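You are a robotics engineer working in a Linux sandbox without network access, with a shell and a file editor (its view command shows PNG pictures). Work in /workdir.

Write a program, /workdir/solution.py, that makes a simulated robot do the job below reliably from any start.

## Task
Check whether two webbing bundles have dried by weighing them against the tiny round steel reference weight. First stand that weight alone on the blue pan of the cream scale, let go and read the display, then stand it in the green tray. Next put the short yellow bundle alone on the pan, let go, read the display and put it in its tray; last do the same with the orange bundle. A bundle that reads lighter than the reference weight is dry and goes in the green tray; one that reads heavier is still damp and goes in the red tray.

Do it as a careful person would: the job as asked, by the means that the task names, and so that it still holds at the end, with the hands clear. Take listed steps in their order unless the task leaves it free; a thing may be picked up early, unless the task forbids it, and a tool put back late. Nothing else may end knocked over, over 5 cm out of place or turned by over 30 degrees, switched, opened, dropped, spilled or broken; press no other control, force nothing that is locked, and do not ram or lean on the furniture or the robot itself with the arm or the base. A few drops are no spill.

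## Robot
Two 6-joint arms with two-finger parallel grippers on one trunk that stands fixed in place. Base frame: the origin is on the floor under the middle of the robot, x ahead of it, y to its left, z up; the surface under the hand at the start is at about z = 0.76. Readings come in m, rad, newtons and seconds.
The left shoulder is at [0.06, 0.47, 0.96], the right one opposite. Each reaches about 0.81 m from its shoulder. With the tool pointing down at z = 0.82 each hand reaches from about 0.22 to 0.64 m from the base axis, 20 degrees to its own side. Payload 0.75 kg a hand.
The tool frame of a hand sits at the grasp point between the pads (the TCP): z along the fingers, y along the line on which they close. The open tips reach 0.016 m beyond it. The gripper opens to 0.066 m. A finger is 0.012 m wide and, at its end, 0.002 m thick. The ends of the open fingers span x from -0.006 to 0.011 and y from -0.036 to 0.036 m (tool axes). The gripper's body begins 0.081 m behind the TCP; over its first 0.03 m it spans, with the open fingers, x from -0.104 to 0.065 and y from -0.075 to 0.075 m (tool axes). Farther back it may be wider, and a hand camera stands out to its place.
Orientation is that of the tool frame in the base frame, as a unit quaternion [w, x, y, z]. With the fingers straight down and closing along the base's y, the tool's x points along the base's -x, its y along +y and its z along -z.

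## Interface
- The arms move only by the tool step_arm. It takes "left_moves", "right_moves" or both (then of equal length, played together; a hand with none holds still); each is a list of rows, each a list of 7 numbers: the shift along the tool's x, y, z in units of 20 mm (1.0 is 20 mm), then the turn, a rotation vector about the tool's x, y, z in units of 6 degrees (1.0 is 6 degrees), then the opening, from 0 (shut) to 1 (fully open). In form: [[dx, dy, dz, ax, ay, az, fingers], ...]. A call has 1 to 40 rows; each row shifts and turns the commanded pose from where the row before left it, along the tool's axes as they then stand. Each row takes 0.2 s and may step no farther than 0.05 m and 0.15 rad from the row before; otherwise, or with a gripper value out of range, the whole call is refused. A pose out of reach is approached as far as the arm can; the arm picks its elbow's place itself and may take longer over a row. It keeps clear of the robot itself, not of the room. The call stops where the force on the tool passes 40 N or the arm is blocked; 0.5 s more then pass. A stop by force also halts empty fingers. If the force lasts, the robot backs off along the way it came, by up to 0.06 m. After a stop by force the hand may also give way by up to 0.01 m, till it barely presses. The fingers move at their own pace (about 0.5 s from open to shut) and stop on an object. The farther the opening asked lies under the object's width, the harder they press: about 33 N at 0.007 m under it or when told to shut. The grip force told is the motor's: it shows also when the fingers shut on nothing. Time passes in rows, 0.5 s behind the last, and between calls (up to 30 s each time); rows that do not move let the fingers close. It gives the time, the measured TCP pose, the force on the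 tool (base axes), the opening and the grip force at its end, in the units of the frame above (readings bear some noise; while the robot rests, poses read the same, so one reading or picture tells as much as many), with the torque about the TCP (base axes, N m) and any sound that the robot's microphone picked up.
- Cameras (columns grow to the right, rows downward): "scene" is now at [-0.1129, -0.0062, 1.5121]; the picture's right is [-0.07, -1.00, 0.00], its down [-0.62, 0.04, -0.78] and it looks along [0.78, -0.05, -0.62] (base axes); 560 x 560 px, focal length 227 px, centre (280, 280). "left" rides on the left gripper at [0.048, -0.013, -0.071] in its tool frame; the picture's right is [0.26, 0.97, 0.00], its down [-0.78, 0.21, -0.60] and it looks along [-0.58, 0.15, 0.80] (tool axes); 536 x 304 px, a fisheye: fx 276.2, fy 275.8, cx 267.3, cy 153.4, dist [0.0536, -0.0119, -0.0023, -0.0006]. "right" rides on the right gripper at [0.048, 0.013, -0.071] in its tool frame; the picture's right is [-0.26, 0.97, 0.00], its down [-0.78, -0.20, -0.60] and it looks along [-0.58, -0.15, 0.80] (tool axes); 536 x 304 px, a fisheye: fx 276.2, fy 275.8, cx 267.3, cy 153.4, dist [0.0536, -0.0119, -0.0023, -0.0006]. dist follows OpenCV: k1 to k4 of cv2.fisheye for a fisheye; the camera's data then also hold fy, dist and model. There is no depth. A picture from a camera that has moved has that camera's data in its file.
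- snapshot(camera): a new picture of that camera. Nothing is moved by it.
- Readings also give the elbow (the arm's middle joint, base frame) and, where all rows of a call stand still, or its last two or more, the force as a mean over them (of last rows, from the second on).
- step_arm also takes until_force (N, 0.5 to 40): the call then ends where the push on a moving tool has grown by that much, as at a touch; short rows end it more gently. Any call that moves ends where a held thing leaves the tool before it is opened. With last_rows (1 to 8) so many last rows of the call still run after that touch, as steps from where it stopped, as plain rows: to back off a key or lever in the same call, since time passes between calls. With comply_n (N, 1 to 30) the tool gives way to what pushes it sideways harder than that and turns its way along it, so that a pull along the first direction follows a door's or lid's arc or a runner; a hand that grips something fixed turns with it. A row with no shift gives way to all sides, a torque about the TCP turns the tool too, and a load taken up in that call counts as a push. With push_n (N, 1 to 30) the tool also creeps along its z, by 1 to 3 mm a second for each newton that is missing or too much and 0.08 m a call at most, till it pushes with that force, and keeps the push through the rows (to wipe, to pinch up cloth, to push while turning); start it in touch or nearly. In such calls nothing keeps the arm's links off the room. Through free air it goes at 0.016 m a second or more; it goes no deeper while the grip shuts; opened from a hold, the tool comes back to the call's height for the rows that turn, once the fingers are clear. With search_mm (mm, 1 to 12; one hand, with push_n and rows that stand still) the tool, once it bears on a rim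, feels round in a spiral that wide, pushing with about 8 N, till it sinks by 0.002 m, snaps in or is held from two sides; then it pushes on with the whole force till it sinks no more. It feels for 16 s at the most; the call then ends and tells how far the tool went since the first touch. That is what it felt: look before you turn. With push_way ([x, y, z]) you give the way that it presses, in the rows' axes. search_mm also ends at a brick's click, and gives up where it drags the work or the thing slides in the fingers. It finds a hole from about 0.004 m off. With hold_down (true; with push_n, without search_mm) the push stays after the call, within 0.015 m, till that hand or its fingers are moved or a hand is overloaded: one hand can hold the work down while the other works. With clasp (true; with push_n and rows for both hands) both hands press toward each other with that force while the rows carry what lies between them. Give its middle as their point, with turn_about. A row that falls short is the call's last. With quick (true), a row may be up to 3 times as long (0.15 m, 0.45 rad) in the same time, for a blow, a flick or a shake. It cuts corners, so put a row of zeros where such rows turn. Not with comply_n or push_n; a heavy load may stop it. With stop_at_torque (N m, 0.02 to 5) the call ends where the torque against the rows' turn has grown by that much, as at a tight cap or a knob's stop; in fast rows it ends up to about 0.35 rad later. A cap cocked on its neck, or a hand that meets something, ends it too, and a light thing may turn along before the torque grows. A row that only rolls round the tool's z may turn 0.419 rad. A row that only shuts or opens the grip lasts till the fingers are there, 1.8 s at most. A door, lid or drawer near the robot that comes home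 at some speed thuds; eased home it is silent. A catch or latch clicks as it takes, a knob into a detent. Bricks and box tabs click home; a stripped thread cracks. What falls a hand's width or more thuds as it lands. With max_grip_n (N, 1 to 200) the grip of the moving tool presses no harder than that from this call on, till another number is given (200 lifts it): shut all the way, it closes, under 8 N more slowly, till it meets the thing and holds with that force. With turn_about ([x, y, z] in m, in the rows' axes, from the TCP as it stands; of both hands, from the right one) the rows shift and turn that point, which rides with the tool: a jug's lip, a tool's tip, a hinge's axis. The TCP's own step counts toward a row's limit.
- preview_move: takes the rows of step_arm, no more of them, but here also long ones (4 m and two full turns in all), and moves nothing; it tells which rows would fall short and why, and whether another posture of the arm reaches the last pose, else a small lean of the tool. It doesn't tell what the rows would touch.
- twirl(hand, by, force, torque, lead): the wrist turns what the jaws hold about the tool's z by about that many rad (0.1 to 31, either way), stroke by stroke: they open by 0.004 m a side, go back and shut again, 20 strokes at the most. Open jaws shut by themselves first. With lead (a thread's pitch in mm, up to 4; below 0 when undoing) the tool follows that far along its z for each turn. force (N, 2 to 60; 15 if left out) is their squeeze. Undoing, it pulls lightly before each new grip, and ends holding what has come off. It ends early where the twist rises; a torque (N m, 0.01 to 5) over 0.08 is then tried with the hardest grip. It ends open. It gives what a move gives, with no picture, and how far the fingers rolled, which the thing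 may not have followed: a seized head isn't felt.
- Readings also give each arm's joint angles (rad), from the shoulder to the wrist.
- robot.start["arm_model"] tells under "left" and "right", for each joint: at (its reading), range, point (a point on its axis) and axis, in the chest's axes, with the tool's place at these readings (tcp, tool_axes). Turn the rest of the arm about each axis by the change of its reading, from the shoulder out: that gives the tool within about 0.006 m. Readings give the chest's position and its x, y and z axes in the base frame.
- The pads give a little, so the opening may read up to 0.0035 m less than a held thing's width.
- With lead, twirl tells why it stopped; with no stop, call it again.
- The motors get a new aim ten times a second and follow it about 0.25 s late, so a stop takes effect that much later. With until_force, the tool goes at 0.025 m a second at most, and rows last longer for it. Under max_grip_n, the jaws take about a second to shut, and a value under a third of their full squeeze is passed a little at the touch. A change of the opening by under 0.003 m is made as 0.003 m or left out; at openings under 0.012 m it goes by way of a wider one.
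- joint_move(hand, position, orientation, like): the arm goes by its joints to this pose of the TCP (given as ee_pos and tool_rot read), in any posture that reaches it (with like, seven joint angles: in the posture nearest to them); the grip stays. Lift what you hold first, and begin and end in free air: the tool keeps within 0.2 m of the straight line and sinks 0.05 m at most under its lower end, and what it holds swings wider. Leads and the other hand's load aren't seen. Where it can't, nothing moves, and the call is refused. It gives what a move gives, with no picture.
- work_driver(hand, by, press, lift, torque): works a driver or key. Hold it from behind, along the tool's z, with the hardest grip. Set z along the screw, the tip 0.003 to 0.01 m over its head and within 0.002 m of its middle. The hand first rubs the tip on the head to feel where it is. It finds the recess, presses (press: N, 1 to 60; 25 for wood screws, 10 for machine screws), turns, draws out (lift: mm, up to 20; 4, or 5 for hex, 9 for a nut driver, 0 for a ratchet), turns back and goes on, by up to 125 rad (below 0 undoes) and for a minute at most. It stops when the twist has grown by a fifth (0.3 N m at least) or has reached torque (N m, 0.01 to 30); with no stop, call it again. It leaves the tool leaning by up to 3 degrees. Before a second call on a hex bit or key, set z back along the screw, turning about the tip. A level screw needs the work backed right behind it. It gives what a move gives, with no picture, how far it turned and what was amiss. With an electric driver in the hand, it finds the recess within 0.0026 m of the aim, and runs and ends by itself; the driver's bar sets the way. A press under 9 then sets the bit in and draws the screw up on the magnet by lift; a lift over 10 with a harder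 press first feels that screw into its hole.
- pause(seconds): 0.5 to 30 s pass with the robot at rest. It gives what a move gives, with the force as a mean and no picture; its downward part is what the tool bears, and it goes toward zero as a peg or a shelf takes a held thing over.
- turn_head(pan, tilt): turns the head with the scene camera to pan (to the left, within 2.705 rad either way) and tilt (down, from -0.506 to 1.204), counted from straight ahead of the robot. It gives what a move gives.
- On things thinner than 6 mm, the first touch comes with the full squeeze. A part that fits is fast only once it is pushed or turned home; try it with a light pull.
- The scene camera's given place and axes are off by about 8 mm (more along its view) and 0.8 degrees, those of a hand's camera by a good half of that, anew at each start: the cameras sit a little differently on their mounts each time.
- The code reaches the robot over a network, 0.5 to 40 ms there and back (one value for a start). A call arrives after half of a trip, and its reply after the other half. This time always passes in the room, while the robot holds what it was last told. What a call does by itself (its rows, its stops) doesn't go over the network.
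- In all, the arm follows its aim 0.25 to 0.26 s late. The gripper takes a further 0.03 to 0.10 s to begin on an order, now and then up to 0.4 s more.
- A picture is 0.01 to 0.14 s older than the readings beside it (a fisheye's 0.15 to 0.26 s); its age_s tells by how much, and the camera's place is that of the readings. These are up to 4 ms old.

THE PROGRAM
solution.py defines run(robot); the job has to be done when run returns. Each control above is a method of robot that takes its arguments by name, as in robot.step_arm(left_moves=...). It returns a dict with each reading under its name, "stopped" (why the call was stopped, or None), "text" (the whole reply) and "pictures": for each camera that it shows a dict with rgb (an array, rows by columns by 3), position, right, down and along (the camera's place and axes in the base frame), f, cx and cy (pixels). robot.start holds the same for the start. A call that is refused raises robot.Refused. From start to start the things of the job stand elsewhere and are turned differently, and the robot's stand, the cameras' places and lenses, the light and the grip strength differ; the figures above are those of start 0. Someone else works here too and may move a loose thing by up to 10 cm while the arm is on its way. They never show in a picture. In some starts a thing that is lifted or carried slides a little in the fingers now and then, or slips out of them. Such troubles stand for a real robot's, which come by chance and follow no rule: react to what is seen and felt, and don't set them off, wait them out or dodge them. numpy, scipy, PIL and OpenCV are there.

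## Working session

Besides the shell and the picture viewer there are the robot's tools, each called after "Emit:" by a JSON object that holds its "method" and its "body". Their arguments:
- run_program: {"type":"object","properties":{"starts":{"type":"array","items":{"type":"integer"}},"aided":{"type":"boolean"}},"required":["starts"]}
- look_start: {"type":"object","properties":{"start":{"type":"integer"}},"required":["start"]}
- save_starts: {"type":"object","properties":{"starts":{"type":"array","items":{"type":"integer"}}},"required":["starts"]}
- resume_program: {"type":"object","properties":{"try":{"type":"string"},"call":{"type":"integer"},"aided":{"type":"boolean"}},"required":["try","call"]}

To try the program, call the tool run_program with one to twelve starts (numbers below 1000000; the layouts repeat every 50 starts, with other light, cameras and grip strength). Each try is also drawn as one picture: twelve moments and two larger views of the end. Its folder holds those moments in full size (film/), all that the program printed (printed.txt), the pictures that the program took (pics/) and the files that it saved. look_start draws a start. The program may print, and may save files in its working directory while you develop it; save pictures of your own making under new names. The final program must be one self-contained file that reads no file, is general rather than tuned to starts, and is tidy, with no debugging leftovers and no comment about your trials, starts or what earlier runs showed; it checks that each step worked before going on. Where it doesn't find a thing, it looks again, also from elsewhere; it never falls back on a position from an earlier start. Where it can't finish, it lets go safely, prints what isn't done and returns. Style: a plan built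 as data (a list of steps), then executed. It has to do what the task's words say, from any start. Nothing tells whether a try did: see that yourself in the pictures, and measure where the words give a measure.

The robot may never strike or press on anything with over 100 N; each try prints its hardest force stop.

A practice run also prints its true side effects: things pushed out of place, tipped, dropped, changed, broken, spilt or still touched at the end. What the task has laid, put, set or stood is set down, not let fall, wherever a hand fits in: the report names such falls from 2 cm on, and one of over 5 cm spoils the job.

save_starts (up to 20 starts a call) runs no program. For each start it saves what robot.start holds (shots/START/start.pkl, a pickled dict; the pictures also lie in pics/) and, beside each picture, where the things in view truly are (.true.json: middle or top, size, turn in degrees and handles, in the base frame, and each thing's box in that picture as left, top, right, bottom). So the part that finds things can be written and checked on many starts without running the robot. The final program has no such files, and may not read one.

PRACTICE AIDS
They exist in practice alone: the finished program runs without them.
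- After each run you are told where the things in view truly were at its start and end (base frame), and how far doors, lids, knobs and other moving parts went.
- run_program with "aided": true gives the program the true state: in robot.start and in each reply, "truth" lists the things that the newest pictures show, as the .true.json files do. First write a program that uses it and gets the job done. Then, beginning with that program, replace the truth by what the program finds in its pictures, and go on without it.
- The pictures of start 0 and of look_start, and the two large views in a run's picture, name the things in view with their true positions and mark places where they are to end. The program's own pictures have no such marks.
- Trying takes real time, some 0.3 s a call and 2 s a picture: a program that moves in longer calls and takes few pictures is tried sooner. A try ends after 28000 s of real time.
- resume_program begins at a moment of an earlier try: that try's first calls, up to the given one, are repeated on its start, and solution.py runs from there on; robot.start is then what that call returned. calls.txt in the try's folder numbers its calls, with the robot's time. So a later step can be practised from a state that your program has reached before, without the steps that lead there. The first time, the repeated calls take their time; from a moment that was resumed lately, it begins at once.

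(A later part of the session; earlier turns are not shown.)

```bash
cd /workdir; cat src/h_job.py
```

```text
# ------------------------------------------------------------------ the job

class Setback(Exception):
    """Something went amiss that another attempt may put right."""


class Unfinished(Exception):
    """A step cannot be done."""


class Job:
    def __init__(self, robot):
        self.robot, self.belief = robot, Belief()
        self.arms = {hand: Arm(robot, hand) for hand in HANDS}
        self.hand, self.parked = "right", set()
        self.grams, self.homes = {}, {}
        self.held, self.grip = None, None
        self.failed, self.detours = [], Counter()
        for hand, arm in self.arms.items():
            mount = inverse(arm.tool) @ Picture(hand, robot.start["pictures"][hand]).given_pose
            self.belief.reset(hand + " camera", mount, [0.004, 0.004, 0.005, 0.006, 0.006, 0.006])

    # ---- steps of the plan

    def survey(self):
        """Find the scale, the trays and the things, and learn how the hand cameras sit."""
        for hand, arm in self.arms.items():
            arm.jump(shift(*PARKED[hand]) @ pointing(0, 0))
            self.parked.add(hand)
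        for picture in self.overviews():
            if not self.belief.knows("scale"):
                self.belief = find_scale(self.belief, picture) or self.belief
            for name in TRAYS + BUNDLES:
                self.belief = see_box(self.belief, picture, name) or self.belief
            if all(self.belief.knows(name) for name in ("scale",) + TRAYS):
                self.belief.clutter = find_clutter(self.belief, picture)
                break
        else:
            raise Unfinished("the scale or a tray is not to be seen")
        for hand in HANDS:
            self.attempt(self.study_fingers, hand)

    def put(self, name, place):
        """Stand or lay a thing on the scale or in a tray, and see that it stays there."""
        self.detours.clear()
        for _ in range(6):
            self.attempt(self.carry, name, place, times=12)
            self.attempt(self.confirm, name, place)
            if self.rests(name, place):
                self.homes[name] = place
                return print(f"{name}: set down, {place}")
        raise Unfinished(f"{name} does not stay in its place")

    def read(self, name):
        for _ in range(2):
            self.grams[name] = self.attempt(self.read_scale)
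            if self.grams[name]:
                return print(f"{name}: reads {self.grams[name]} g")
            self.put(name, "scale")
        raise Unfinished("the display shows no steady weight")

    def sort(self, name):
        """Put a bundle in the tray that its reading calls for; one that lies there already is moved aside first."""
        if self.grams[name] == self.grams["weight"]:
            raise Unfinished(f"{name} reads the same as the reference weight")
        tray = "green" if self.grams[name] < self.grams["weight"] else "red"
        for other in BUNDLES:
            if self.homes.get(other) == tray:
                self.belief.awaited = name
                self.put(other, tray)
                self.belief.awaited = None
        self.put(name, tray)

    def finish(self):
        """See that everything is still in its tray, and take the hands away."""
        self.attempt(self.find_trays)
        for name in reversed(LOADS):
            self.attempt(self.find, name)
            if not self.rests(name, self.homes[name]):
                self.put(name, self.homes[name])
        self.attempt(self.park)

    def give_up(self):
        """Set down what is held, on the scale or else right where it is, and take the hands away."""
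        try:
            if self.held:
                self.attempt(self.land, Aim("scale"), times=2)
        except Unfinished:
            if self.held:
                self.attempt(self.lay_down, 0.4, times=2)
        self.attempt(self.park)

    def attempt(self, action, *arguments, times=3):
        for _ in range(times):
            try:
                return action(*arguments)
            except (Setback, self.robot.Refused) as setback:
                reason = str(setback)
                print("setback:", reason)
                self.back_off()
        raise Unfinished(reason)

    # ---- moving

    @property
    def arm(self):
        return self.arms[self.hand]

    @property
    def tool(self):
        """Where the tool at work truly is, as far as is known."""
        return forward(self.hand, self.arm.joints + self.belief.joint_errors(self.hand))

    def use(self, hand):
        if hand != self.hand:
            self.park()
            self.hand = hand

    def park(self):
        if self.hand not in self.parked:
            self.travel(shift(*PARKED[self.hand]) @ pointing(0, 0))
            self.parked.add(self.hand)

    def postures(self, tools):
        """The joint readings at which the tool truly has these frames."""
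        return joints_for(self.hand, within_reach(self.hand, np.array(tools))) - self.belief.joint_errors(self.hand)

    def drive(self, corners, speed, free=True):
        before = self.arm.joints
        self.parked.discard(self.hand)
        stopped = self.arm.follow(corners, speed, free)
        travel = np.abs(self.arm.joints - before)
        self.belief.loosen(self.hand, JOINT_PLAY + JOINT_DRIFT * np.minimum(travel + 0.15 * travel.sum(), 1.2))
        for tray in TRAYS:
            walls = Room(self.belief, without={"table", "clutter", *SIZE} - {tray})
            if walls.gap(placed(self.tool, both_fingers(self.arm.opening))) < 0.002:
                self.belief.loosen(tray, Belief.NUDGED)
        if self.held and self.arm.opening < 0.012:
            raise Setback(f"{self.let_go(Belief.SHIFTED)} has slipped out of the fingers")
        if stopped:
            raise Setback(f"the {self.hand} arm stopped: {stopped}")

    def move(self, goal, free=True, slack=0.011):
        """Move the tool gently along a straight line; it must not be held up by more than the slack."""
        start = self.tool
        self.drive(np.vstack([self.arm.joints, self.postures(line(start, goal))]), GENTLE, free)
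        if start[2, 3] > goal[2, 3] and self.tool[2, 3] > goal[2, 3] + slack:
            raise Setback(f"the {self.hand} hand met something on its way down")

    def travel(self, goal):
        """Move the tool up, across and down, no higher than it takes to clear everything."""
        start, room, points = self.tool, Room(self.belief), hand_points(FULL_OPENING)
        if self.held:
            points = np.vstack([points, placed(self.belief.pose(self.held), EDGES[self.held])])
        for height in np.arange(min(start[2, 3], goal[2, 3]), 1.2, 0.01):
            ends = np.array([raised(end, max(height - end[2, 3], 0)) for end in (start, goal)])
            ends = within_reach(self.hand, ends, EASY_REACH)
            across = np.linspace(*joints_for(self.hand, ends), 40)
            if room.gap(placed(forward(self.hand, across), points)).min() > (0.042 if self.held else 0.03):
                break
        corners = line(start, ends[0]) + [ends[1]] + line(ends[1], goal)
        self.drive(np.vstack([self.arm.joints, self.postures(corners)]), BRISK)

    def feel_down(self, depth, points, level):
        """Lower the tool in short steps until these points of it rest on a level. Gives how far off that was believed.

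        A touch shows as the tool staying behind its command; an early one has to show more clearly.
        """
        start, read = self.tool, self.arm.tool[2, 3]
        steps = self.postures([raised(start, -drop) for drop in np.arange(0, depth, 0.004)])
        for k in range(1, len(steps)):
            self.drive(steps[k - 1:k + 1], GENTLE, free=False)
            early = np.clip(placed(self.tool, points)[:, 2].min() - level - 0.004, 0, 0.006)
            if self.arm.tool[2, 3] - (read - 0.004 * k) > 0.0055 + early:
                self.arm.relax()
                return placed(self.tool, points)[:, 2].min() - level
        raise Setback(f"the {self.hand} hand felt no surface under it")

    def back_off(self):
        """Rise out of whatever the hand is in, and take up the command afresh."""
        lift = np.clip(TABLE_Z + 0.16 - self.tool[2, 3], 0.04, 0.08)
        try:
            self.move(raised(self.tool, lift), free=False)
        except (Setback, self.robot.Refused) as setback:
            print("setback:", setback)
        try:
            self.arm.jump(forward(self.hand, self.arm.joints + self.arm.lead(self.arm.joints)))
        except self.robot.Refused as refusal:
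            print("setback:", refusal)

    def open_to(self, opening):
        if abs(self.arm.fingers - opening) > 0.001 and self.arm.set_fingers(opening):
            raise Setback("the fingers met something as they moved")

    # ---- looking

    def snapshot(self, camera):
        data = self.robot.snapshot(camera=camera)["pictures"][camera]
        for name in TRAYS + LOADS:
            self.belief.loosen(name, Belief.SLIDING if name == self.held else Belief.CREEPING)
        return Picture(camera, data, self.arm.joints, self.arm.opening)

    def overviews(self):
        """Pictures of the table from the head, turned a new way for each."""
        for pan, tilt in ((0.0, 0.95), (-0.35, 0.85), (0.35, 0.85)):
            self.park()
            self.robot.turn_head(pan=pan, tilt=tilt)
            self.robot.pause(seconds=0.5)
            yield self.snapshot("scene")

    def look(self, name, search=False, landmarks=TRAYS + BUNDLES):
        """Take a picture with the hand at work and learn from it. Gives the picture if it shows the thing."""
        picture = self.snapshot(self.hand)
        for other in () if self.belief.covers("scale", self.tool[:3, 3]) else landmarks:
            if other != name and self.belief.knows(other) and other != self.held:
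                self.belief = see(self.belief, picture, other, search=False) or self.belief
        seen = see(self.belief, picture, name, search)
        self.belief = seen or self.belief
        return picture if seen else None

    def position(self, name):
        return middle_of(name, self.belief.pose(name))

    def rests(self, name, place):
        return self.belief.covers(place, self.position(name)) and not self.askew(name)

    def hidden(self, name):
        """Whether something stands between a thing and the camera at work."""
        camera = self.tool @ self.belief.pose(self.hand + " camera")
        return self.belief.leeway(camera, self.position(name)[None], (name,))[0] < 0.007

    def askew(self, name):
        return self.belief.toppled(name) or self.belief.leaning[name]

    def visit(self, name, count, like=None, spot=None):
        """Take the hand at work to one viewpoint of a thing after another; with a spot, to wide views of that."""
        if spot is not None:
            target, gaze = np.r_[spot[:2], self.belief.level(spot) + 0.02], WIDE_GAZE
        elif name == "scale":
            target, gaze = placed(self.belief.pose(name), DISPLAY).mean(0), GAZE[name]
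        else:
            target, gaze = self.position(name) + SIZE[name] * [0, 0, 0.1], GAZE.get(name, WIDE_GAZE)
        if like is None:
            like = shift(*target) @ pointing(np.arctan2(*(target - SHOULDER[self.hand])[1::-1]), 0.2)
        for tool in islice(viewpoints(self.belief, self.hand, name, target, gaze, like), count):
            self.travel(tool)
            self.open_to(FULL_OPENING)
            yield tool

    def study_fingers(self, hand):
        """Learn how a hand's camera sits, from its open fingers against the nearer tray."""
        self.use(hand)
        tray = min(TRAYS, key=lambda name: np.linalg.norm(self.position(name) - SHOULDER[hand]))
        for _ in self.visit(tray, 4):
            picture = self.snapshot(hand)
            studied = see_fingers(self.belief, picture)
            if studied:
                self.belief = see_box(studied, picture, tray) or studied
                return
        raise Setback(f"the {hand} camera does not show its fingers clearly")

    def seen_at_rest(self, name):
        """Look until two pictures running show a thing in the same place."""
        picture = self.look(name, search=True)
        if picture:
            self.belief = see_crates(self.belief, picture)
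        for _ in range(5 if picture else 0):
            before = inverse(self.tool) @ self.belief.pose(name)
            self.robot.pause(seconds=0.6)
            if not self.look(name, search=True, landmarks=()):
                break
            now = inverse(self.tool) @ self.belief.pose(name)
            if not has_moved(name, before, now, 0.006 if self.askew(name) else 0.003):
                return True
        return False

    def inspect(self, name, grip=None):
        """See a thing from close by, where it is believed to be; with a grip, from much the same side."""
        self.use(grip.hand if grip else hand_for(self.belief, self.position(name)))
        like = self.belief.pose(name) @ grip.tool if grip else None
        return any(self.seen_at_rest(name) for _ in self.visit(name, 2, like))

    def leads(self, name, spots):
        """Spots to search for a thing: those given, those that the head camera suggests, and then the whole bench."""
        yield from spots
        for picture in islice(self.overviews(), 2):
            if name == "weight":
                hints = dark_spots(self.belief, picture)[:1]
            else:
                hints = [rectangle_round(self.belief, picture, patch, TABLE_Z + 0.05)[:3, 3]
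                         for patch in islice(patches(self.belief, picture, name), 2)]
            spots = spots + hints
            yield from hints
        bench = grid(np.arange(0.35, 0.6, 0.12), np.arange(WORKSPACE[0, 1] + 0.1, WORKSPACE[1, 1], 0.16), [TABLE_Z])
        bench = bench[Room(self.belief, without=tuple(SIZE)).gap(bench[:, None] + [0, 0, 0.02]) > 0]
        beside = grid([-0.14, -0.07, 0.0], np.array([-1, 1]) * (SIZE["scale"][1] / 2 + 0.022), [0.0])
        bench = np.vstack([bench, placed(self.belief.pose("scale"), beside)])
        yield from sorted(bench, key=lambda spot: np.linalg.norm(spot - (spots[0] if spots else self.tool[:3, 3])))

    def find(self, name, grip=None):
        """See a thing from close by: where it is believed to be, or else wherever a search turns it up."""
        last = [self.position(name)] if self.belief.knows(name) else []
        if last and self.inspect(name, grip):
            return
        for sides in (1, 2):
            self.belief.forget(name)
            for spot in self.leads(name, last):
                self.use(hand_for(self.belief, spot))
                if any(self.look(name, search=True) for _ in self.visit(name, sides, spot=spot)) and self.inspect(name):
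                    return
                self.belief.forget(name)
        raise Unfinished(f"{name} is not to be seen")

    def find_trays(self):
        """See from the head where the trays stand now."""
        missing = set(TRAYS)
        for picture in self.overviews():
            for name in sorted(missing):
                seen = see_box(self.belief, picture, name)
                if seen:
                    self.belief = seen
                    missing.remove(name)
            if not missing:
                return
        raise Setback("a tray is not to be seen")

    def confirm(self, name, place):
        """See how a thing that was set down has come to rest, and that its tray is where it was believed to be."""
        picture = self.look(name)
        if place in TRAYS and not (picture and see_box(self.belief, picture, place, search=False)):
            self.find_trays()
        if not picture:
            self.find(name)

    def read_scale(self):
        """Read the display, with the hand well off the pan, until two readings running agree."""
        for _ in self.visit("scale", 3):
            before = None
            for _ in range(4):
                self.robot.pause(seconds=1.0)
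                picture = self.look("scale", landmarks=())
                grams = read_display(self.belief, picture) if picture else None
                if grams is None:
                    break
                if grams == before:
                    return grams
                before = grams
        return None

    # ---- taking and setting down

    def carry(self, name, place):
        """Bring a thing to a place or, where that is too hard, to where it can be taken afresh."""
        if self.held:
            return self.land(Aim("scale", HANDS, self.grip.aim.on_side))
        self.take(name, place)
        self.land(self.grip.aim)
        self.detours[self.grip.aim] += 1

    def choose_grip(self, name, place):
        aims = {aim: cost * (1 + self.detours[aim]) for aim, cost in ways_to(self.belief, name, place).items()}
        return best_grip(self.belief, name, aims, self.failed)

    def take(self, name, place):
        if not self.belief.knows(name):
            self.find(name)
        self.find(name, self.choose_grip(name, place))
        self.grip = grip = self.choose_grip(name, place)
        if not grip:
            raise Setback(f"no hand can take {name} from where it lies")
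        self.use(grip.hand)
        self.close_in(name, grip)
        self.arm.set_fingers(0.0)
        if not section(name, self.belief.on_side[name])[0] - 0.008 < self.arm.opening < grip.opening - 2 * grip.gap + 0.008:
            if self.arm.opening > 0.004:
                self.open_to(grip.opening)
            raise Setback(f"the fingers did not close on {name}")
        self.held, self.failed = name, []
        self.belief.reset(name, inverse(self.tool) @ self.belief.pose(name), Belief.SLIDING, holder=self.hand)
        self.move(raised(self.tool, 0.03))

    def close_in(self, name, grip):
        """Come down on a thing in stages, with a look and a correction at each, until it lies between the fingers."""
        planned, footing, fingers = self.belief.pose(name), self.belief.footing(name), both_fingers(grip.opening)
        up = unit(np.cross(footing[:3, 1], np.cross([0, 0, 1], footing[:3, 1])))
        tips = placed(inverse(footing) @ planned @ grip.tool, fingers)[:, 2].reshape(2, -1).min(1)
        depths = section(name, self.belief.on_side[name])[1] - tips
        hover = (depths.max() + 0.007) / (up @ footing[:3, 2])

        def goal(lift):
            return shift(*lift * up) @ self.belief.pose(name) @ grip.tool

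        def check(landmarks):
            accounted_for = self.look(name, landmarks=landmarks) or self.hidden(name)
            if not accounted_for or has_moved(name, planned, self.belief.pose(name), 0.024):
                raise Setback(f"{name} is not seen where it was")

        self.failed.append(goal(0))
        self.travel(standing_back(goal(hover), 0.045))
        self.open_to(grip.opening)
        check(TRAYS)
        self.move(goal(hover + 0.015))
        for _ in range(4):
            check(())
            lift = (self.tool - goal(0))[:3, 3] @ up
            miss = step_between(self.tool, goal(lift))
            if (lift < hover + 0.005 and abs(miss[0]) < 0.004 and abs(miss[5]) < 0.04
                    and abs(miss[1]) < max(0.35 * grip.gap, 0.0012)):
                break
            self.move(goal(hover), slack=0.008)
        by_touch = (self.belief.toppled(name) or depths.min() < 0.012) and not self.belief.leaning[name]
        for lift in (hover - 0.016, 0.006 * by_touch):
            self.move(goal(lift), free=False, slack=0.006)
        if by_touch:
            error = self.feel_down(0.03, fingers, footing[2, 3])
            if error > 0.009:
                raise Setback(f"a finger met something on the way down to {name}")
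            self.belief.touched(self.hand, self.arm.joints, self.tool[2, 3] - error)

    def let_go(self, spread):
        """Believe the held thing to rest on whatever lies under it."""
        name, self.held = self.held, None
        self.belief = self.belief.supposing(name, self.tool @ self.belief.pose(name), spread)
        return name

    def land(self, aim):
        """Carry the held thing over a place, lower it until it rests there, and let go."""
        name = self.held
        self.look(name, landmarks=())
        _, spot = Landing(self.belief, name, aim).best(self.hand, inverse(self.belief.pose(name)), self.grip.opening)

        def goal(lift):
            return raised(floor_of(self.belief, aim.place)[0] @ spot @ inverse(self.belief.pose(name)), lift)

        *hovers, near = (0.165, 0.095, 0.02) if aim.place in TRAYS else (0.055, 0.035)
        for lift in hovers:
            self.travel(goal(lift))
            self.look(name, landmarks=TRAYS)
        before = self.belief.pose(name)
        self.move(goal(near))
        if name in BUNDLES and aim.place in TRAYS:
            if not self.look(name, landmarks=()) or has_moved(name, before, self.belief.pose(name), 0.017):
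                raise Setback(f"{name} has shifted in the fingers on its way down")
        self.lay_down(near + 0.035)

    def lay_down(self, depth):
        """Lower the held thing until it rests, then open and rise."""
        name, pose = self.held, self.belief.pose(self.held)
        corners = placed(pose, box_corners(*SIZE[name]))
        error = self.feel_down(depth, corners, self.belief.level(middle_of(name, self.tool @ pose)))
        self.belief.touched(self.hand, self.arm.joints, self.tool[2, 3] - error)
        self.let_go(Belief.SETTLED)
        self.open_to(self.grip.opening)
        self.move(raised(self.tool, min(section(name, self.belief.on_side[name])[1], 0.04) + 0.01))


def line(start, goal):
    """Frames along the straight line from one frame to another, without the first."""
    step = step_between(start, goal)
    if np.abs(step).max() < 1e-6:
        return [goal]
    count = int(np.linalg.norm(step[:3]) / 0.03) + 1
    return [start @ nudge(step * k / count) for k in range(1, count + 1)]


def standing_back(tool, lift):
    """A higher tool frame, drawn back so that its camera keeps in view what lies under the given one."""
    back = 0.025 + lift * np.clip(tool[2, 0] / tool[2, 2], 0, 1)
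    return shift(*back * unit(tool[:3, 0] * [1, 1, 0])) @ raised(tool, lift)


def has_moved(name, before, after, tolerance):
    """Whether an end of the weight or a corner of a bundle lies elsewhere."""
    ends = np.array([[0, 0, 0], [0, 0, 1]]) * SIZE[name] if name == "weight" else box_corners(*SIZE[name])
    return np.linalg.norm(placed(before, ends) - placed(after, ends), axis=1).max() > tolerance


def run(robot):
    job = Job(robot)
    for number, (action, *arguments) in enumerate(PLAN):
        try:
            getattr(job, action)(*arguments)
        except (Unfinished, Setback, robot.Refused) as reason:
            print(f"Stopped: {reason}. Not done:", "; ".join(" ".join(step) for step in PLAN[number:]))
            try:
                job.give_up()
            except Unfinished as reason:
                print(f"The hands could not be taken away: {reason}")
            return
    print("Done:", ", ".join(f"{name} in the {tray} tray" for name, tray in job.homes.items()))
```

```bash
cd /workdir; cat x_cross.py; echo ------; cat t_share.py; echo ------; cat t_plan.py; echo -----; cat src/a_head.py
```

```text
import sys
sys.path.insert(0, '/workdir')
import devlog, main, random
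def run(robot):
    R=main.Job.read; R=getattr(R,'orig',R)
    mode=random.Random(str(robot.start['left_ee_pos'])).choice(['swap','swap','dry','damp'])
    def read(self,name):
        R(self,name)
        if name!='weight': self.grams[name]={'swap':{'yellow':160,'orange':72},'dry':{'yellow':72,'orange':80},'damp':{'yellow':150,'orange':160}}[mode][name]
    read.orig=R; main.Job.read=read
    print('pretend:',mode)
    devlog.run(robot)
------
from t_plan import *
import cv2
ims=[]
for s in map(int,sys.argv[1:]):
  for tray in TRAYS:
    b=world(s); print(s,tray)
    for n,pl in [('weight','scale'),('weight','green'),('yellow','scale'),('yellow',tray),('orange','scale')]: b=step(b,n,pl,True) or b
    b.awaited='orange'; b=step(b,'yellow',tray) or b; b.awaited=None
    b=step(b,'orange',tray) or b
    im=np.full((300,300,3),255,np.uint8); c=b.pose(tray)[:2,3]
    for n in (tray,)+LOADS:
        sz=SIZE[n]-([.018,.018,0] if n==tray else 0)
        cv2.polylines(im,[cv2.convexHull(np.int32((placed(b.pose(n),box_corners(*sz))[:,:2]-c)*1000+150))],True,(0,0,0))
    ims.append(im)
cv2.imwrite('v/m.png',np.hstack(ims))
------
from main import *
import main,json,time,sys
from dev import find
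np.set_printoptions(suppress=True,precision=3,linewidth=200)
def world(s):
    T=sum([json.load(open(f'shots/{s}/pics/000_{c}.true.json'))['things'] for c in ('scene','left','right')],[]); b=Belief()
    for n,tn in (('green','green pass tray'),('red','red reject tray')):
        t=find(T,tn)['top']; b.reset(n,shift(t[0],t[1],.76),np.full(6,3e-4))
    t=find(T,'counting scale pan')['top']; b.reset('scale',shift(t[0]-.055,t[1],.76),np.full(6,3e-4)); dy=t[1]-.043
    for n,L in (('yellow',.154),('orange',.19)):
        t=find(T,'webbing bundle',L); b.reset(n,shift(*t['centre'][:2],.76)@turn('z',np.radians(t['yaw'])),np.full(6,3e-4))
    t=find(T,'check weight'); b.reset('weight',shift(*t['centre'][:2],.76),np.full(6,3e-4))
    b.clutter=np.array([[(.265,-.28+dy-.86),(.76,-.28+dy-.46)],[(.558,-.75+dy),(.76,-.15+dy)]])
    return b
def descr(T):
    z=T[:3,2]; x=-T[:3,0]; h=np.arctan2(x[1],x[0]); l=(turn('z',-h)@T)[:3,2]
    return '%s hd%4.0f tilt%3.0f roll%3.0f'%(T[:3,3],np.degrees(h),np.degrees(np.arctan2(l[0],-l[2])),np.degrees(np.arcsin(T[2,1])))
def step(b,n,pl,quiet=False):
    used=Counter()
    for k in range(5):
        t=time.time(); hf='left' if b.pose(pl)[1,3]>b.pose('scale')[1,3] else 'right'
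        g=best_grip(b,n,{a:c*(1+used[a]) for a,c in ways_to(b,n,pl).items()})
        if not g: print('  ',n,pl,'NONE',b.pose(n)[:3,3],b.pose(n)[:3,2],round(time.time()-t,1)); return None
        L=Landing(b,n,g.aim); P=b.pose(n)@g.tool; c,sp=L.best(g.hand,g.tool,g.opening); F=floor_of(b,g.aim.place)[0]; Q=F@sp@g.tool; used[g.aim]+=1
        gp=Surroundings(b,n,b.pose(n)[:3,3]).gap(P,g.opening)
        if not quiet: print('  ',n[:3],pl[:3],'S'*g.aim.on_side+g.aim.place[:3]+'*'*len(g.aim.takers),g.hand[0],'C%.1f'%g.cost,descr(P),'op%.0f clr%3.0f off%3.0f'%(g.opening*1e3,gp*1e3,g.tool[0,3]*1e3),'q6 %.1f'%joints_for(g.hand,P)[5],'->',descr(Q),'c%.1f clr%.0f'%(c,1e3*L.around.gap(Q,g.opening)),np.round(joints_for(g.hand,Q)[2:],1),'%.1fs'%(time.time()-t))
        b=b.supposing(n,F@sp)
        if b.covers(pl,b.pose(n)[:3,3]) and not b.toppled(n): return b
    print('LOOP')
if __name__=='__main__':
  for s in map(int,sys.argv[2:]):
    b=world(s); print(s,end=''); mode=sys.argv[1]
    if mode=='y':
        for n in BUNDLES: step(b,n,'scale')
    elif mode in 'nx':
        for n,pl in [('weight','scale'),('weight','green'),('yellow','scale'),('yellow','green' if mode=='n' else 'red'),('orange','scale'),('orange','red' if mode=='n' else 'green')]: b=step(b,n,pl) or b
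    else:
        rng=np.random.default_rng(s)
        for k in range(4):
            p={'t':b.pose('weight')[:2,3]+rng.uniform(-.04,.04,2),'p':b.pose('scale')[:2,3]+[.03,0]+rng.uniform(-.08,.08,2),'g':b.pose('green')[:2,3]+rng.uniform(-.088,.088,2),'s':b.pose('scale')[:2,3]+[rng.uniform(-.13,.02),-.177+rng.uniform(-.004,.004)],'G':b.pose('scale')[:2,3]+[rng.uniform(-.13,.02),-.177+rng.uniform(-.009,.009)]}[mode]
            step(b.supposing('weight',shift(*p,0)@turn('z',rng.uniform(0,6.28))@(np.eye(4) if mode=='G' else posture('weight',True))),'weight',{'t':'scale','p':['scale','green'][k%2],'g':['scale','green'][k%2],'s':'green','G':'green'}[mode])
-----
"""Weigh two webbing bundles against a steel reference weight and sort them into trays."""
import copy
from collections import Counter
from functools import cached_property
from itertools import islice, product
from typing import NamedTuple

import cv2
import numpy as np
from scipy.spatial.transform import Rotation

# Each step names a method of Job and gives its arguments.
PLAN = [
    ("survey",),
    ("put", "weight", "scale"),
    ("read", "weight"),
    ("put", "weight", "green"),
    ("put", "yellow", "scale"),
    ("read", "yellow"),
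    ("sort", "yellow"),
    ("put", "orange", "scale"),
    ("read", "orange"),
    ("sort", "orange"),
    ("finish",),
]

# ------------------------------------------------------------------ what the things are like
# Metres and radians. A thing's frame lies in the middle of its underside, with z up.

TABLE_Z = 0.76
HANDS = ("left", "right")
TRAYS = ("green", "red")
BUNDLES = ("yellow", "orange")
LOADS = ("weight",) + BUNDLES
SIZE = {
    "weight": np.array([0.024, 0.024, 0.040]),
    "yellow": np.array([0.154, 0.040, 0.025]),
    "orange": np.array([0.190, 0.060, 0.030]),
    "green": np.array([0.232, 0.252, 0.060]),
    "red": np.array([0.232, 0.252, 0.060]),
    "scale": np.array([0.380, 0.310, 0.104]),
}
# The coloured box that shows of a thing. A tray narrows downward; a bundle's white band stands out round its layers.
SHOWN = {"yellow": (0.153, 0.034, 0.024, 0.0015), "orange": (0.190, 0.054, 0.028, 0.002),
         "green": (0.238, 0.259, 0.060, 0.0015), "red": (0.238, 0.259, 0.060, 0.0015)}
BAND_LENGTH = 0.0265
TRAY_WALL, TRAY_FLOOR = 0.009, 0.004
# Crates stand behind the trays; other gear takes up the bench from this far beside the outer tray's middle.
CLUTTER_HEIGHT, FREE_BESIDE_TRAY = 0.12, 0.46
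# The middle, from that tray, and the half size of the spare stretch of bench between the two.
SPARE_MIDDLE, SPARE_HALF = (-0.02, -0.29), np.array([0.135, 0.16])
PAN_MIDDLE, PAN_HALF = np.array([0.055, 0.0, 0.104]), np.array([0.133, 0.153])
LEVEL = {"scale": TABLE_Z + PAN_MIDDLE[2], "green": TABLE_Z + TRAY_FLOOR, "red": TABLE_Z + TRAY_FLOOR}
# Least and greatest x and y of the part of the bench that the hands can work on.
WORKSPACE = np.array([[0.265, -0.78], [0.76, 0.62]])
# Corners of the dark front panel and of the lit display, as the reader sees them, clockwise from top left.
PANEL = np.array([[-107, 133, 88], [-107, -133, 88], [-189, -133, 43], [-189, 133, 43]]) / 1000
DISPLAY = np.array([[-130, 105, 75.7], [-130, -17, 75.7], [-163, -17, 57.5], [-163, 105, 57.5]]) / 1000
# Radius and height of the weight at its foot, the rim of its body, both ends of its neck, and its knob.
FOOT, RIM, COLLAR, NECK, KNOB = np.array([[12, 0], [12, 25], [4.2, 30], [4.2, 34], [8, 40]]) / 1000
# Hue, leeway of the hue (degrees) and least saturation (of 255).
COLOUR = {"green": (128, 26, 60), "red": (1, 11, 90), "orange": (21, 6.5, 95),
          "yellow": (46, 10, 85), "blue": (225, 20, 100)}
# The display's digits. Their pitch and the width of the " g" behind them are shares of the display's width.
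DIGIT_PITCH, UNIT_WIDTH = 0.142, 0.234
DIGIT_ART = """
...++#+... ...+++.... ...+##+... ...+#++... .....+#+.. ..+++++++. ...++#+... +#######+. ...+##+... ...++++...
..######+. .+####+... .+######+. .+######+. ....+###.. .+#######. ..######+. +########. .+######+. .+######..
.###..+##. .##+##+... .##+..+##. +##+..###. ...+####.. .+#+...... .+##..+#+. ......+##. .##+..+##. .##+..###.
.##+...##. ....##+... ......+##. ......+##. ...##+##.. .##+...... .##+...... .....+##.. .##+..+##. +##...+##.
.##....##+ ....##+... ......###. .....+##+. ..##..##.. .#######.. .##+++++.. .....##+.. .+##++##+. +##...+##+
.##....##+ ....##+... ....+###.. ...+###+.. .##...##.. .########. +########. ....##+... ..+#####.. .###.+###+
.##....##+ ....##.... ...+##+... ....++##+. +#+...##.. .......##+ +##+..+##+ ...+##.... .##+..+##. .+#######+
.##+...##. ....##.... ..+##+.... ......+##. #########+ .......### .##....##+ ...##+.... +##....##+ ......+##.
.##+..+##. ....##.... .###...... +##...+##+ +#+######+ .++....##+ .##+...##+ ..+##+.... +##....##+ ..+...+##.
.+##++##+. .++####++. +####++++. .###++###. .....+##.. .###++###. .+##++###. ..+##..... .###..###. .###++##+.
..+####+.. .########. +########. ..#####+.. ......##.. ..+#####.. ..+####+.. ..+##..... ..######.. ..+####...
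"""

# ------------------------------------------------------------------ what the robot is like

SHOULDER = {"left": np.array([0.06, 0.47, 0.96]), "right": np.array([0.06, -0.47, 0.96])}
UPPER_ARM, FOREARM, WRIST_TO_TCP = np.array([0.06, 0.0, 0.3]), 0.3, 0.2
FULL_OPENING = 0.066
# Outline of an open finger as the hand camera sees it, in the tool frame.
FINGER_OUTLINE = np.array([[13.7, 45.9, -10], [8.4, 33, 17.6], [-2, 33, 17.6], [-16.2, 36.6, -25]]) / 1000
# Cuts through a finger along the tool's z: z, least x, greatest x, thickness.
FINGER_CUTS = np.array([[17.6, -2, 8.5, 2], [0, -8, 12, 9], [-20, -15, 16, 17], [-40, -22, 22, 23],
                        [-55, -28, 28, 26], [-75, -30, 30, 26]]) / 1000
# Least and greatest corner of the gripper's rail, its camera, the bracket opposite and the wrist.
HAND_BLOCKS = np.array([[[-25, -75, -100], [25, 75, -75]], [[30, -35, -100], [65, 35, -70]],
                        [[-110, -35, -150], [-60, 35, -100]], [[-40, -40, -240], [40, 40, -100]]]) / 1000
PINCH = np.array([0.003, 0.0, 0.010])
# The wrist stays this near its shoulder, at work and on the way: on a straight arm friction reads as a great force.
LONGEST_REACH, EASY_REACH = 0.59, 0.55
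STRETCHED_ELBOW = 1.0
# How far the command has to lead each joint for it to move, backward and forward: with the wrist at its usual
# distance from the shoulder, and more for each metre beyond that.
JOINT_LAG = np.array([[-3, -42, -14, -3, -5, -3], [3, -4, 2, 3, 4, 4]]) / 1000
USUAL_REACH, LAG_BY_REACH = 0.4, np.array([[0, -75, 0, 0, 0, 0], [0, -35, 0, 0, 0, 0]]) / 1000
# Spread of the joints' errors at first, and what one radian of travel and one short move add to it.
JOINT_ERROR = np.array([25, 15, 25, 45, 40, 70]) / 1000
JOINT_DRIFT = np.array([25, 20, 25, 40, 40, 45]) / 1000
JOINT_PLAY = np.array([2, 2, 3, 5, 5, 7]) / 1000
# The range in which each joint is at ease, and how far beyond it begins to be strained.
JOINT_EASE = np.array([[-1.4, -1.0, 1.05, -0.6, 0.8, -2.5], [1.4, 0.8, 2.3, 0.6, 1.75, 2.5]])
JOINT_GIVE = np.array([0.5, 0.3, 0.35, 0.8, 0.35, 0.22])
PARKED = {"left": (0.27, 0.42, 1.08), "right": (0.27, -0.42, 1.08)}
# How a hand camera looks at a thing: from how far, and at what angle above its axis.
GAZE = {"weight": (0.17, 0.2), "yellow": (0.23, 0.1), "orange": (0.26, 0.1), "scale": (0.2, 0.3)}
WIDE_GAZE, HAND_SIGHT = (0.28, 0.1), 0.36
# Metres a row.
BRISK, GENTLE = 0.022, 0.007
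```

```bash
cd /workdir; cat src/d_belief.py; cat src/g_arm.py; cat devlog.py
```

```text
# ------------------------------------------------------------------ what is known, and how well

class Belief:
    """A Kalman filter over where things stand, how the cameras sit, and how far the joints are off their readings."""

    PARTS = HANDS + ("left camera", "right camera", "scene camera") + tuple(SIZE)
    SLOT = {name: np.arange(6 * k, 6 * k + 6) for k, name in enumerate(PARTS)}
    SETTLED = np.array([0.004, 0.004, 0.0004, 0.004, 0.004, 0.06])
    GLIMPSED = np.array([0.012, 0.012, 0.0004, 0.004, 0.004, 0.1])
    SHIFTED = np.array([0.05, 0.05, 0.0004, 0.004, 0.004, 0.5])
    ASKEW = np.array([0.04, 0.04, 0.04, 0.2, 0.4, 0.4])
    CREEPING = np.array([0.0005, 0.0005, 0.0, 0.0, 0.0, 0.004])
    NUDGED = np.array([0.005, 0.005, 0.0, 0.0, 0.0, 0.015])
    SLIDING = np.array([0.003, 0.003, 0.003, 0.05, 0.05, 0.05])

    def __init__(self):
        self.mean, self.covariance = np.zeros(6 * len(self.PARTS)), np.eye(6 * len(self.PARTS))
        self.base, self.holder, self.clutter = {}, {}, []
        self.awaited = None  # a bundle for which room has to be left in a tray
        self.on_side, self.leaning = dict.fromkeys(SIZE, False), dict.fromkeys(SIZE, False)
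        for hand in HANDS:
            self.reset(hand, None, JOINT_ERROR)
        self.reset("scene camera", np.eye(4), [0.006, 0.006, 0.012, 0.012, 0.012, 0.012])

    def copy(self):
        return copy.deepcopy(self)

    def reset(self, name, pose, spread, holder=None):
        """Forget a part and start anew from a pose; that of a held thing is given in its holder's tool frame."""
        slot = self.SLOT[name]
        self.base[name], self.holder[name], self.mean[slot] = pose, holder, 0
        self.covariance[slot], self.covariance[:, slot] = 0, 0
        self.loosen(name, spread)

    def loosen(self, name, spread):
        """Grow less sure of a part. The weight is round, so its turn about its own axis is left alone."""
        if name in LOADS:
            spread = np.abs(spread.reshape(2, 3) @ posture(name, self.on_side[name])[:3, :3]).ravel()
        if name == "weight":
            spread[5] = 1e-5
        self.covariance[self.SLOT[name], self.SLOT[name]] += np.square(spread)

    def supposing(self, name, pose, spread=SHIFTED, leaning=False):
        """The belief that a thing has come to rest near this pose: flat on the surface under it, or leaning."""
        result = self.copy()
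        if name in BUNDLES:
            middle = shift(z=SIZE[name][2] / 2)
            if pose[2, 1] + pose[2, 2] < 0:
                pose = pose @ middle @ turn("x", np.pi) @ inverse(middle)
            result.on_side[name], result.leaning[name] = bool(pose[2, 1] > pose[2, 2]), leaning
        elif name == "weight":
            result.on_side[name] = bool(pose[2, 2] < 0.7)
        if not leaning:
            rest = posture(name, result.on_side[name])
            if result.toppled(name):
                spot, ahead = (pose @ shift(z=RIM[1] / 2))[:3, 3], pose[:2, 2]
            else:
                spot, ahead = middle_of(name, pose), pose[:2, 0]
            level = self.level(spot) if name in LOADS else TABLE_Z
            pose = shift(*spot[:2], level) @ turn("z", np.arctan2(ahead[1], ahead[0])) @ rest
        result.reset(name, pose, spread)
        return result

    def forget(self, name):
        self.base.pop(name, None)

    def knows(self, name):
        return name in self.base

    def pose(self, name, mean=None):
        return self.base[name] @ nudge((self.mean if mean is None else mean)[self.SLOT[name]])

    def footing(self, name):
        """Frame of the face that a thing rests on."""
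        return self.pose(name) @ inverse(posture(name, self.on_side[name]))

    def toppled(self, name):
        return name == "weight" and self.on_side[name]

    def joint_errors(self, hand):
        return self.mean[self.SLOT[hand]]

    def camera(self, picture, mean=None):
        """Frame of the camera that took a picture."""
        mean = self.mean if mean is None else mean
        pose = self.pose(picture.camera + " camera", mean)
        if picture.camera == "scene":
            return picture.given_pose @ pose
        return forward(picture.camera, picture.joints + mean[self.SLOT[picture.camera]]) @ pose

    def _rides_along(self, picture, name):
        return name == "fingers" or self.holder[name] == picture.camera

    def view(self, picture, name, mean=None):
        """Frame of a thing, or of the camera's own fingers, in the camera's frame."""
        pose = np.eye(4) if name == "fingers" else self.pose(name, mean)
        if self._rides_along(picture, name):
            return inverse(self.pose(picture.camera + " camera", mean)) @ pose
        return inverse(self.camera(picture, mean)) @ pose

    def refined(self, picture, name, misfit, noise, tolerances):
        """The belief that best explains a misfit (pixels, as a function of the view), and what that costs.

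        All pixels together count like a dozen independent ones with the given noise; those beyond
        the tolerance, which shrinks from round to round, count for little.
        """
        parts = [picture.camera + " camera"] + [name] * (name != "fingers")
        if picture.camera != "scene" and not self._rides_along(picture, name):
            parts.append(picture.camera)
        slots = np.concatenate([self.SLOT[part] for part in parts])
        gain = self.covariance[:, slots] @ inverse(np.linalg.cholesky(self.covariance[np.ix_(slots, slots)])).T
        z, identity, small = np.zeros(len(slots)), np.eye(len(slots)), 1e-5
        for tolerance in tolerances:
            mean = self.mean + gain @ z
            view = self.view(picture, name, mean)
            errors = misfit(view)
            by_view = np.array([misfit(view @ nudge(small * axis)) - errors for axis in np.eye(6)]).T / small
            steps = inverse(view) @ [self.view(picture, name, mean + small * column) for column in gain.T] / small
            slopes = by_view @ steps[:, [0, 1, 2, 2, 0, 1], [3, 3, 3, 1, 2, 0]].T
            worth = min(1.0, 12 / max(len(errors), 1)) / noise ** 2
            weights = worth / (1 + (errors / tolerance) ** 2)
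            curvature = identity + slopes.T @ (weights[:, None] * slopes)
            z = z - np.linalg.solve(curvature, z + slopes.T @ (weights * errors))
        result = self.copy()
        result.mean = self.mean + gain @ z
        result.covariance = self.covariance - gain @ (identity - inverse(curvature)) @ gain.T
        errors = misfit(result.view(picture, name))
        return result, z @ z + worth * tolerance ** 2 * np.log1p((errors / tolerance) ** 2).sum()

    def touched(self, hand, joints, height):
        """Learn from a touch that the tool, at these joint readings, truly has this height."""
        slot, small = self.SLOT[hand], 1e-5
        heights = forward(hand, joints + self.mean[slot] + small * np.eye(7, 6, -1))[:, 2, 3]
        slopes = (heights[1:] - heights[0]) / small
        link = self.covariance[:, slot] @ slopes
        gain = link / (slopes @ link[slot] + 0.003 ** 2)
        self.mean = self.mean + gain * (height - heights[0])
        self.covariance = self.covariance - np.outer(gain, link)

    def on_level(self, picture, pixels, height):
        """Where the rays of pixels meet a level plane; far away for those that do not."""
        camera = self.camera(picture)
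        rays = picture.rays(pixels) @ camera[:3, :3].T
        return camera[:3, 3] + rays * ((height - camera[2, 3]) / np.minimum(rays[:, 2], -1e-3))[:, None]

    def covers(self, place, points):
        """Whether points lie over a tray or the scale's pan. Those higher than the pan get the benefit of the doubt."""
        if not self.knows(place):
            return np.zeros(np.shape(points)[:-1], bool)
        pose = self.pose(place)
        local = (points[..., :2] - pose[:2, 3]) @ pose[:2, :2]
        if place in TRAYS:
            return np.all(np.abs(local) < SIZE[place][:2] / 2, axis=-1)
        return np.all(np.abs(local - PAN_MIDDLE[:2]) < PAN_HALF + 0.015 * (points[..., 2:] > LEVEL[place] - 0.005), axis=-1)

    def level(self, points):
        """Height of the surface that a thing rests on at these points."""
        return np.select([self.covers(place, points) for place in LEVEL], list(LEVEL.values()), TABLE_Z)

    def resting_at(self, picture, name, pixels, rise):
        """Where a thing may rest in plain sight if its part of this height shows at these pixels; and at which."""
        eye, spots, indices = self.camera(picture)[:3, 3], [], []
        for level in {TABLE_Z, *LEVEL.values()}:
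            points = self.on_level(picture, pixels, level + rise) - [0, 0, rise]
            near = picture.camera == "scene" or np.linalg.norm(points - eye, axis=1) < HAND_SIGHT
            indices.append(np.flatnonzero((self.level(points) == level) & in_workspace(points) & near))
            spots.append(points[indices[-1]])
        spots, indices = np.vstack(spots), np.concatenate(indices)
        plain = self.leeway(self.camera(picture), spots + [0, 0, rise], (name,)) > -0.008
        return spots[plain], indices[plain]

    def leeway(self, camera, points, without, short=0.0):
        """How far the lines of sight to points pass from other things, up to a little short of the points."""
        back = unit(camera[:3, 3] - points)
        sights = np.linspace(points + short * back, points + 0.16 * back, 17, axis=1)
        return Room(self, without + ("table",)).gap(sights, enough=0.02)


# ------------------------------------------------------------------ moving an arm

def with_hops(corners):
    """Joint postures, with a hop wherever a stretched arm would turn its shoulder and elbow opposite ways.

    The friction of the two would add up in the force reading. If both go up and then both go down, it cancels.
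    """
    path = [corners[0]]
    for a, b in zip(corners, corners[1:]):
        middle, turns = (a + b) / 2, (b - a)[1:3]
        if turns.prod() < 0 and middle[2] < STRETCHED_ELBOW:
            shoulder, elbow = np.abs(turns) / 2 + [0.015, 0.01]
            path.append(middle + [0, -shoulder, -elbow, 0, shoulder + elbow, 0])
        path.append(b)
    return path


class Arm:
    """One arm, steered joint by joint so that each joint's friction can be allowed for. All angles are as read."""

    def __init__(self, robot, hand):
        self.robot, self.hand = robot, hand
        self.lag, self.fingers = JOINT_LAG.copy(), FULL_OPENING
        self._note(robot.start)
        self.command = self.joints

    def _note(self, reply):
        axes = Rotation.from_quat(np.roll(reply[self.hand + "_tool_rot"], -1)).as_matrix()
        self.tool = frame(reply[self.hand + "_ee_pos"], axes)
        self.joints, self.opening = joints_for(self.hand, self.tool), reply[self.hand + "_opening"]

    def lead(self, joints, way=0.0):
        """How far the command has to lie off these joint angles, for joints that go backward (-1) to forward (1)."""
        wrist = (forward(self.hand, joints) @ shift(z=-WRIST_TO_TCP))[:3, 3] - SHOULDER[self.hand]
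        backward, onward = self.lag + LAG_BY_REACH * (np.hypot(*wrist[:2]) - USUAL_REACH)
        return ((1 - way) * backward + (1 + way) * onward) / 2

    def jump(self, tool):
        """Go to a pose by the robot's own joint move, after which the command is known exactly."""
        orientation = np.roll(Rotation.from_matrix(tool[:3, :3]).as_quat(), 1)
        self._note(self.robot.joint_move(hand=self.hand, position=tool[:3, 3].tolist(), orientation=orientation.tolist()))
        self.command = joints_for(self.hand, tool)

    def _rows_needed(self, a, b, speed):
        step = step_between(forward(self.hand, a), forward(self.hand, b))
        return int(max(np.linalg.norm(step[:3]) / speed, np.abs(b - a).max() / (4 * speed),
                       np.linalg.norm(step[3:]) / (4 * speed))) + 1

    def _send(self, commands, still=2):
        """Play joint commands as rows. Gives the reason if the arm stopped short."""
        path = [self.command]
        for command in commands:
            path += list(np.linspace(path[-1], command, self._rows_needed(path[-1], command, 0.033) + 1)[1:])
        tools = forward(self.hand, np.array(path + path[-1:] * still))
        units = np.repeat([0.02, np.radians(6)], 3)
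        rows = [[*(step_between(a, b) / units).tolist(), float(self.fingers / FULL_OPENING)]
                for a, b in zip(tools, tools[1:])]
        for first in range(0, len(rows), 40):
            reply = self.robot.step_arm(**{self.hand + "_moves": rows[first:first + 40]})
            self._note(reply)
            stopped = reply["stopped"] or ("out of reach" if "out of reach" in reply["text"] else None)
            if stopped:
                self.command = self.joints
                return stopped
        self.command = path[-1]
        return None

    def follow(self, corners, speed, free=True):
        """Move through joint postures, each joint led by its lag. In free air the lags are learnt on the way."""
        if free or forward(self.hand, corners[-1])[2, 3] > self.tool[2, 3]:
            corners = with_hops(corners)
        commands, lead, way = [], self.command - corners[0], np.zeros(6)
        for a, b in zip(corners, corners[1:]):
            way = np.clip((b - a) / 0.001, -1, 1)
            if np.abs(self.lead(a, way) - lead).max() > 0.008:
                commands.append(a + self.lead(a, 0.85 * way))
            lead = self.lead(b, way)
            commands += list(np.linspace(a + self.lead(a, way), b + lead, self._rows_needed(a, b, speed) + 1)[1:])
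        stopped = self._send(commands)
        short = corners[-1] - self.joints
        if free and not stopped and np.abs(short).max() < 0.02:
            self.lag += 0.6 * short * np.array([way == -1, way == 1])
            self.lag = np.sort(np.clip(self.lag, JOINT_LAG - 0.018, JOINT_LAG + 0.018), axis=0)
        return stopped

    def relax(self):
        """Stay in place and stop pushing."""
        return self._send([self.joints + self.lead(self.joints)], still=1)

    def set_fingers(self, opening):
        self.fingers = opening
        return self._send([], still=6)
import main, pickle, copy, time, traceback, numpy as np
from main import *
np.set_printoptions(suppress=True,precision=3,linewidth=200)
import builtins,os
OUT=[None]
def print(*a): builtins.print(*a,file=OUT[0],flush=True) if OUT[0] else builtins.print(*a)
def descr(T):
    x=-T[:3,0]; h=np.arctan2(x[1],x[0]); l=(turn('z',-h)@T)[:3,2]
    return '%s h%.0f t%.0f r%.0f'%(T[:3,3],np.degrees(h),np.degrees(np.arctan2(l[0],-l[2])),np.degrees(np.arcsin(T[2,1])))
def bare(p):
    q=copy.copy(p); q.__dict__={k:v for k,v in p.__dict__.items() if k not in('smooth','hsv','_gradients','edge_field')}; return q
def I(v): return '['+' '.join('%.1f'%x for x in v)+']'
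class Spy:
    def __init__(s,r):
        s.start=dict(r.start)
        if 'left' not in (r.start.get('pictures') or {}): s.start['pictures']={h:r.snapshot(camera=h)['pictures'][h] for h in HANDS}
        s.r=r; s.n=0; s.last=r.start; s.truth=r.start.get('truth'); s.reading=r.start; s.moves=[]; s.drop=s.force_drop=None
    def __getattr__(s,k):
        f=getattr(s.r,k)
        if k in('start','Refused'): return f
        def g(**kw):
            cut=None
            if k=='step_arm' and s.drop is not None:
                (key,rows),=kw.items(); cut=max(1,int(s.drop*(len(rows)-4))); s.drop=None
                w=s.reading[key[:-6]+'_opening']/.066; rows=[list(r) for r in rows[:cut+4]]
                for r in rows[cut-1:cut+2]: r[6]=min(1,w+.15)
                kw={key:rows}
            s.n+=1; out=f(**kw)
            if cut:
                s.n+=1; out=f(**{key:[[0]*7]*4}); out['stopped']='DROP at row %d'%cut
            s.last=out
            if 'left_ee_pos' in out: s.reading=out
            if k=='snapshot': s.truth=out.get('truth')
            if k in('step_arm','joint_move','pause'):
                s.moves.append((s.n,k,{a:b for a,b in out.items() if a not in('pictures','truth')}))
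                extra=[l for l in out['text'].split('\n') if any(w in l.lower() for w in('sound','heard','thud','reach','slid','slip'))]
                if out['stopped'] or extra: print('   !!',s.n,out['stopped'],extra)
            return out
        return g
def true_of(T,n):
    for t in T or []:
        if n=='weight' and t['name']=='check weight' or t['name']=='webbing bundle' and n in BUNDLES and abs(t['size'][0]-SIZE[n][0])<1e-3 and t['size'][2]<.035: return t
def run(robot,job_class=None,drops=()):
    OUT[0]=open('dev.txt','w'); main.print=lambda *a:(builtins.print(*a),print('>>',*a))[0]
    spy=Spy(robot); log=[]; J=main.Job
    def wrap(name,after=None,before=None):
        f=getattr(J,name); f=getattr(f,'orig',f)
        def g(self,*a,**k):
            c=before(self,*a,**k) if before else None
            try: r=f(self,*a,**k)
            except Setback: 
                if name in('move','travel'): after(self,None,c,*a,**k)
                raise
            if after: after(self,r,c,*a,**k)
            return r
        g.orig=f; setattr(J,name,g)
    def moved(tag):
        def f(self,r,c,goal,*a,**k):
            d=step_between(goal,self.tool); w=(self.tool[:3,3]-goal[:3,3])*1e3
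            print(' #%d %s %s %s err %s rot %s F%s op%.1f'%(spy.n,self.hand[0],tag,descr(goal),I(w),I(np.degrees(d[3:])),I(spy.reading[self.hand+'_contact_force']),self.arm.opening*1e3))
        return f
    def arm_drop(self,*a,**k):
        if self.held and spy.landing:
            key=(self.held,self.homes.get(self.held)=='scale'); spy.landing=False
            if spy.force_drop is not None: spy.drop,spy.force_drop=spy.force_drop,None
            if key in drops: spy.drop=drops.pop(key); print('DROP',key,spy.drop)
    wrap('move',moved('move')); wrap('travel',moved('trav'),arm_drop)
    wrap('land',None,lambda self,*a:setattr(spy,'landing',True)); spy.landing=False
    def snapped(self,p,c,cam): log.append(dict(n=spy.n,p=bare(p),b0=self.belief.copy(),truth=spy.truth,held=self.held,name=None,ok=None,b=None,t=spy.reading['time']))
    wrap('snapshot',snapped)
    def pre(self,name,*a,**k):
        main.DEBUG.clear(); return (self.tool,self.belief.pose(name) if self.belief.knows(name) else np.eye(4),time.process_time())
    def looked(self,r,c,name,*a,**k):
        e=log[-1]; e.update(name=name,ok=r is not None,b=self.belief.copy()); P=self.belief.pose(name) if self.belief.knows(name) else np.eye(4); s=''
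        if self.held==name: rel=step_between(c[1],P); P=self.tool@P
        else: rel=step_between(inverse(c[0])@c[1],inverse(self.tool)@P)
        t=true_of(spy.truth,name)
        if t: s='true-err %s z%.3f%s'%(I((placed(P,(SIZE[name]*[0,0,.5])[None])[0]-t['centre'])*1e3),t['centre'][2],' TILT%d/%d'%(t['tilt'],np.degrees(np.arccos(min(1,P[2,2])))) if t['tilt']>5 else '')+('' if name=='weight' else ' %.1f'%((np.degrees(np.arctan2(P[1,0],P[0,0]))-t['yaw']+90)%180-90))
        print(' #%d   look%d %s %s change %s %s %s %s %.1fs'%(spy.n,len(log)-1,name,'ok' if r else 'FAIL',I(rel[:3]*1e3),I(np.degrees(rel[3:])),s,main.DEBUG[-3:] or '',time.process_time()-c[2]))
    wrap('look',looked,pre)
    wrap('choose_grip',lambda self,g,c,name,*a: print(' no grip') if g is None else print(' grip',name,g.hand,descr(self.belief.pose(name)@g.tool),'op%.0f gap%.0f off%.0f C%.1f'%(g.opening*1e3,g.gap*1e3,g.tool[0,3]*1e3,g.cost),tuple(g.aim)))
    def surveyed(self,r,c):
        print(' survey',{n:I(self.belief.pose(n)[:2,3]*1e3) for n in SIZE if self.belief.knows(n)},[(I(a*1e3),I(b*1e3)) for a,b in self.belief.clutter])
    wrap('survey',surveyed)
    wrap('let_go',lambda self,r,c,*a: print(' #%d let go'%spy.n,descr(self.tool),'thing',(self.tool@c)[:3,3],'tilt %.1f'%np.degrees(np.arccos(min(1,(self.tool@c)[2,2])))),lambda self,*a:self.belief.pose(self.held))
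    wrap('feel_down',lambda self,r,c,*a: print(' #%d touch err %.1f F%s'%(spy.n,r*1e3,I(spy.reading[self.hand+'_contact_force']))))
    arm=[]; F=getattr(Arm.follow,'orig',Arm.follow)
    def follow(self,corners,speed,free=True):
        lag=self.lag.copy(); r=F(self,corners,speed,free); arm.append(dict(n=spy.n,hand=self.hand,corners=np.array(corners),speed=speed,free=free,lag=lag,command=self.command,joints=self.joints,opening=self.opening,stopped=r)); return r
    follow.orig=F; Arm.follow=follow
    try:
        if job_class: job_class(spy)
        else: main.run(spy)
    finally: pickle.dump(log,open('log.pkl','wb')); pickle.dump((arm,spy.moves),open('arm.pkl','wb')); builtins.print('calls',spy.n,'pictures',len(log),'time',spy.reading['time'])
```

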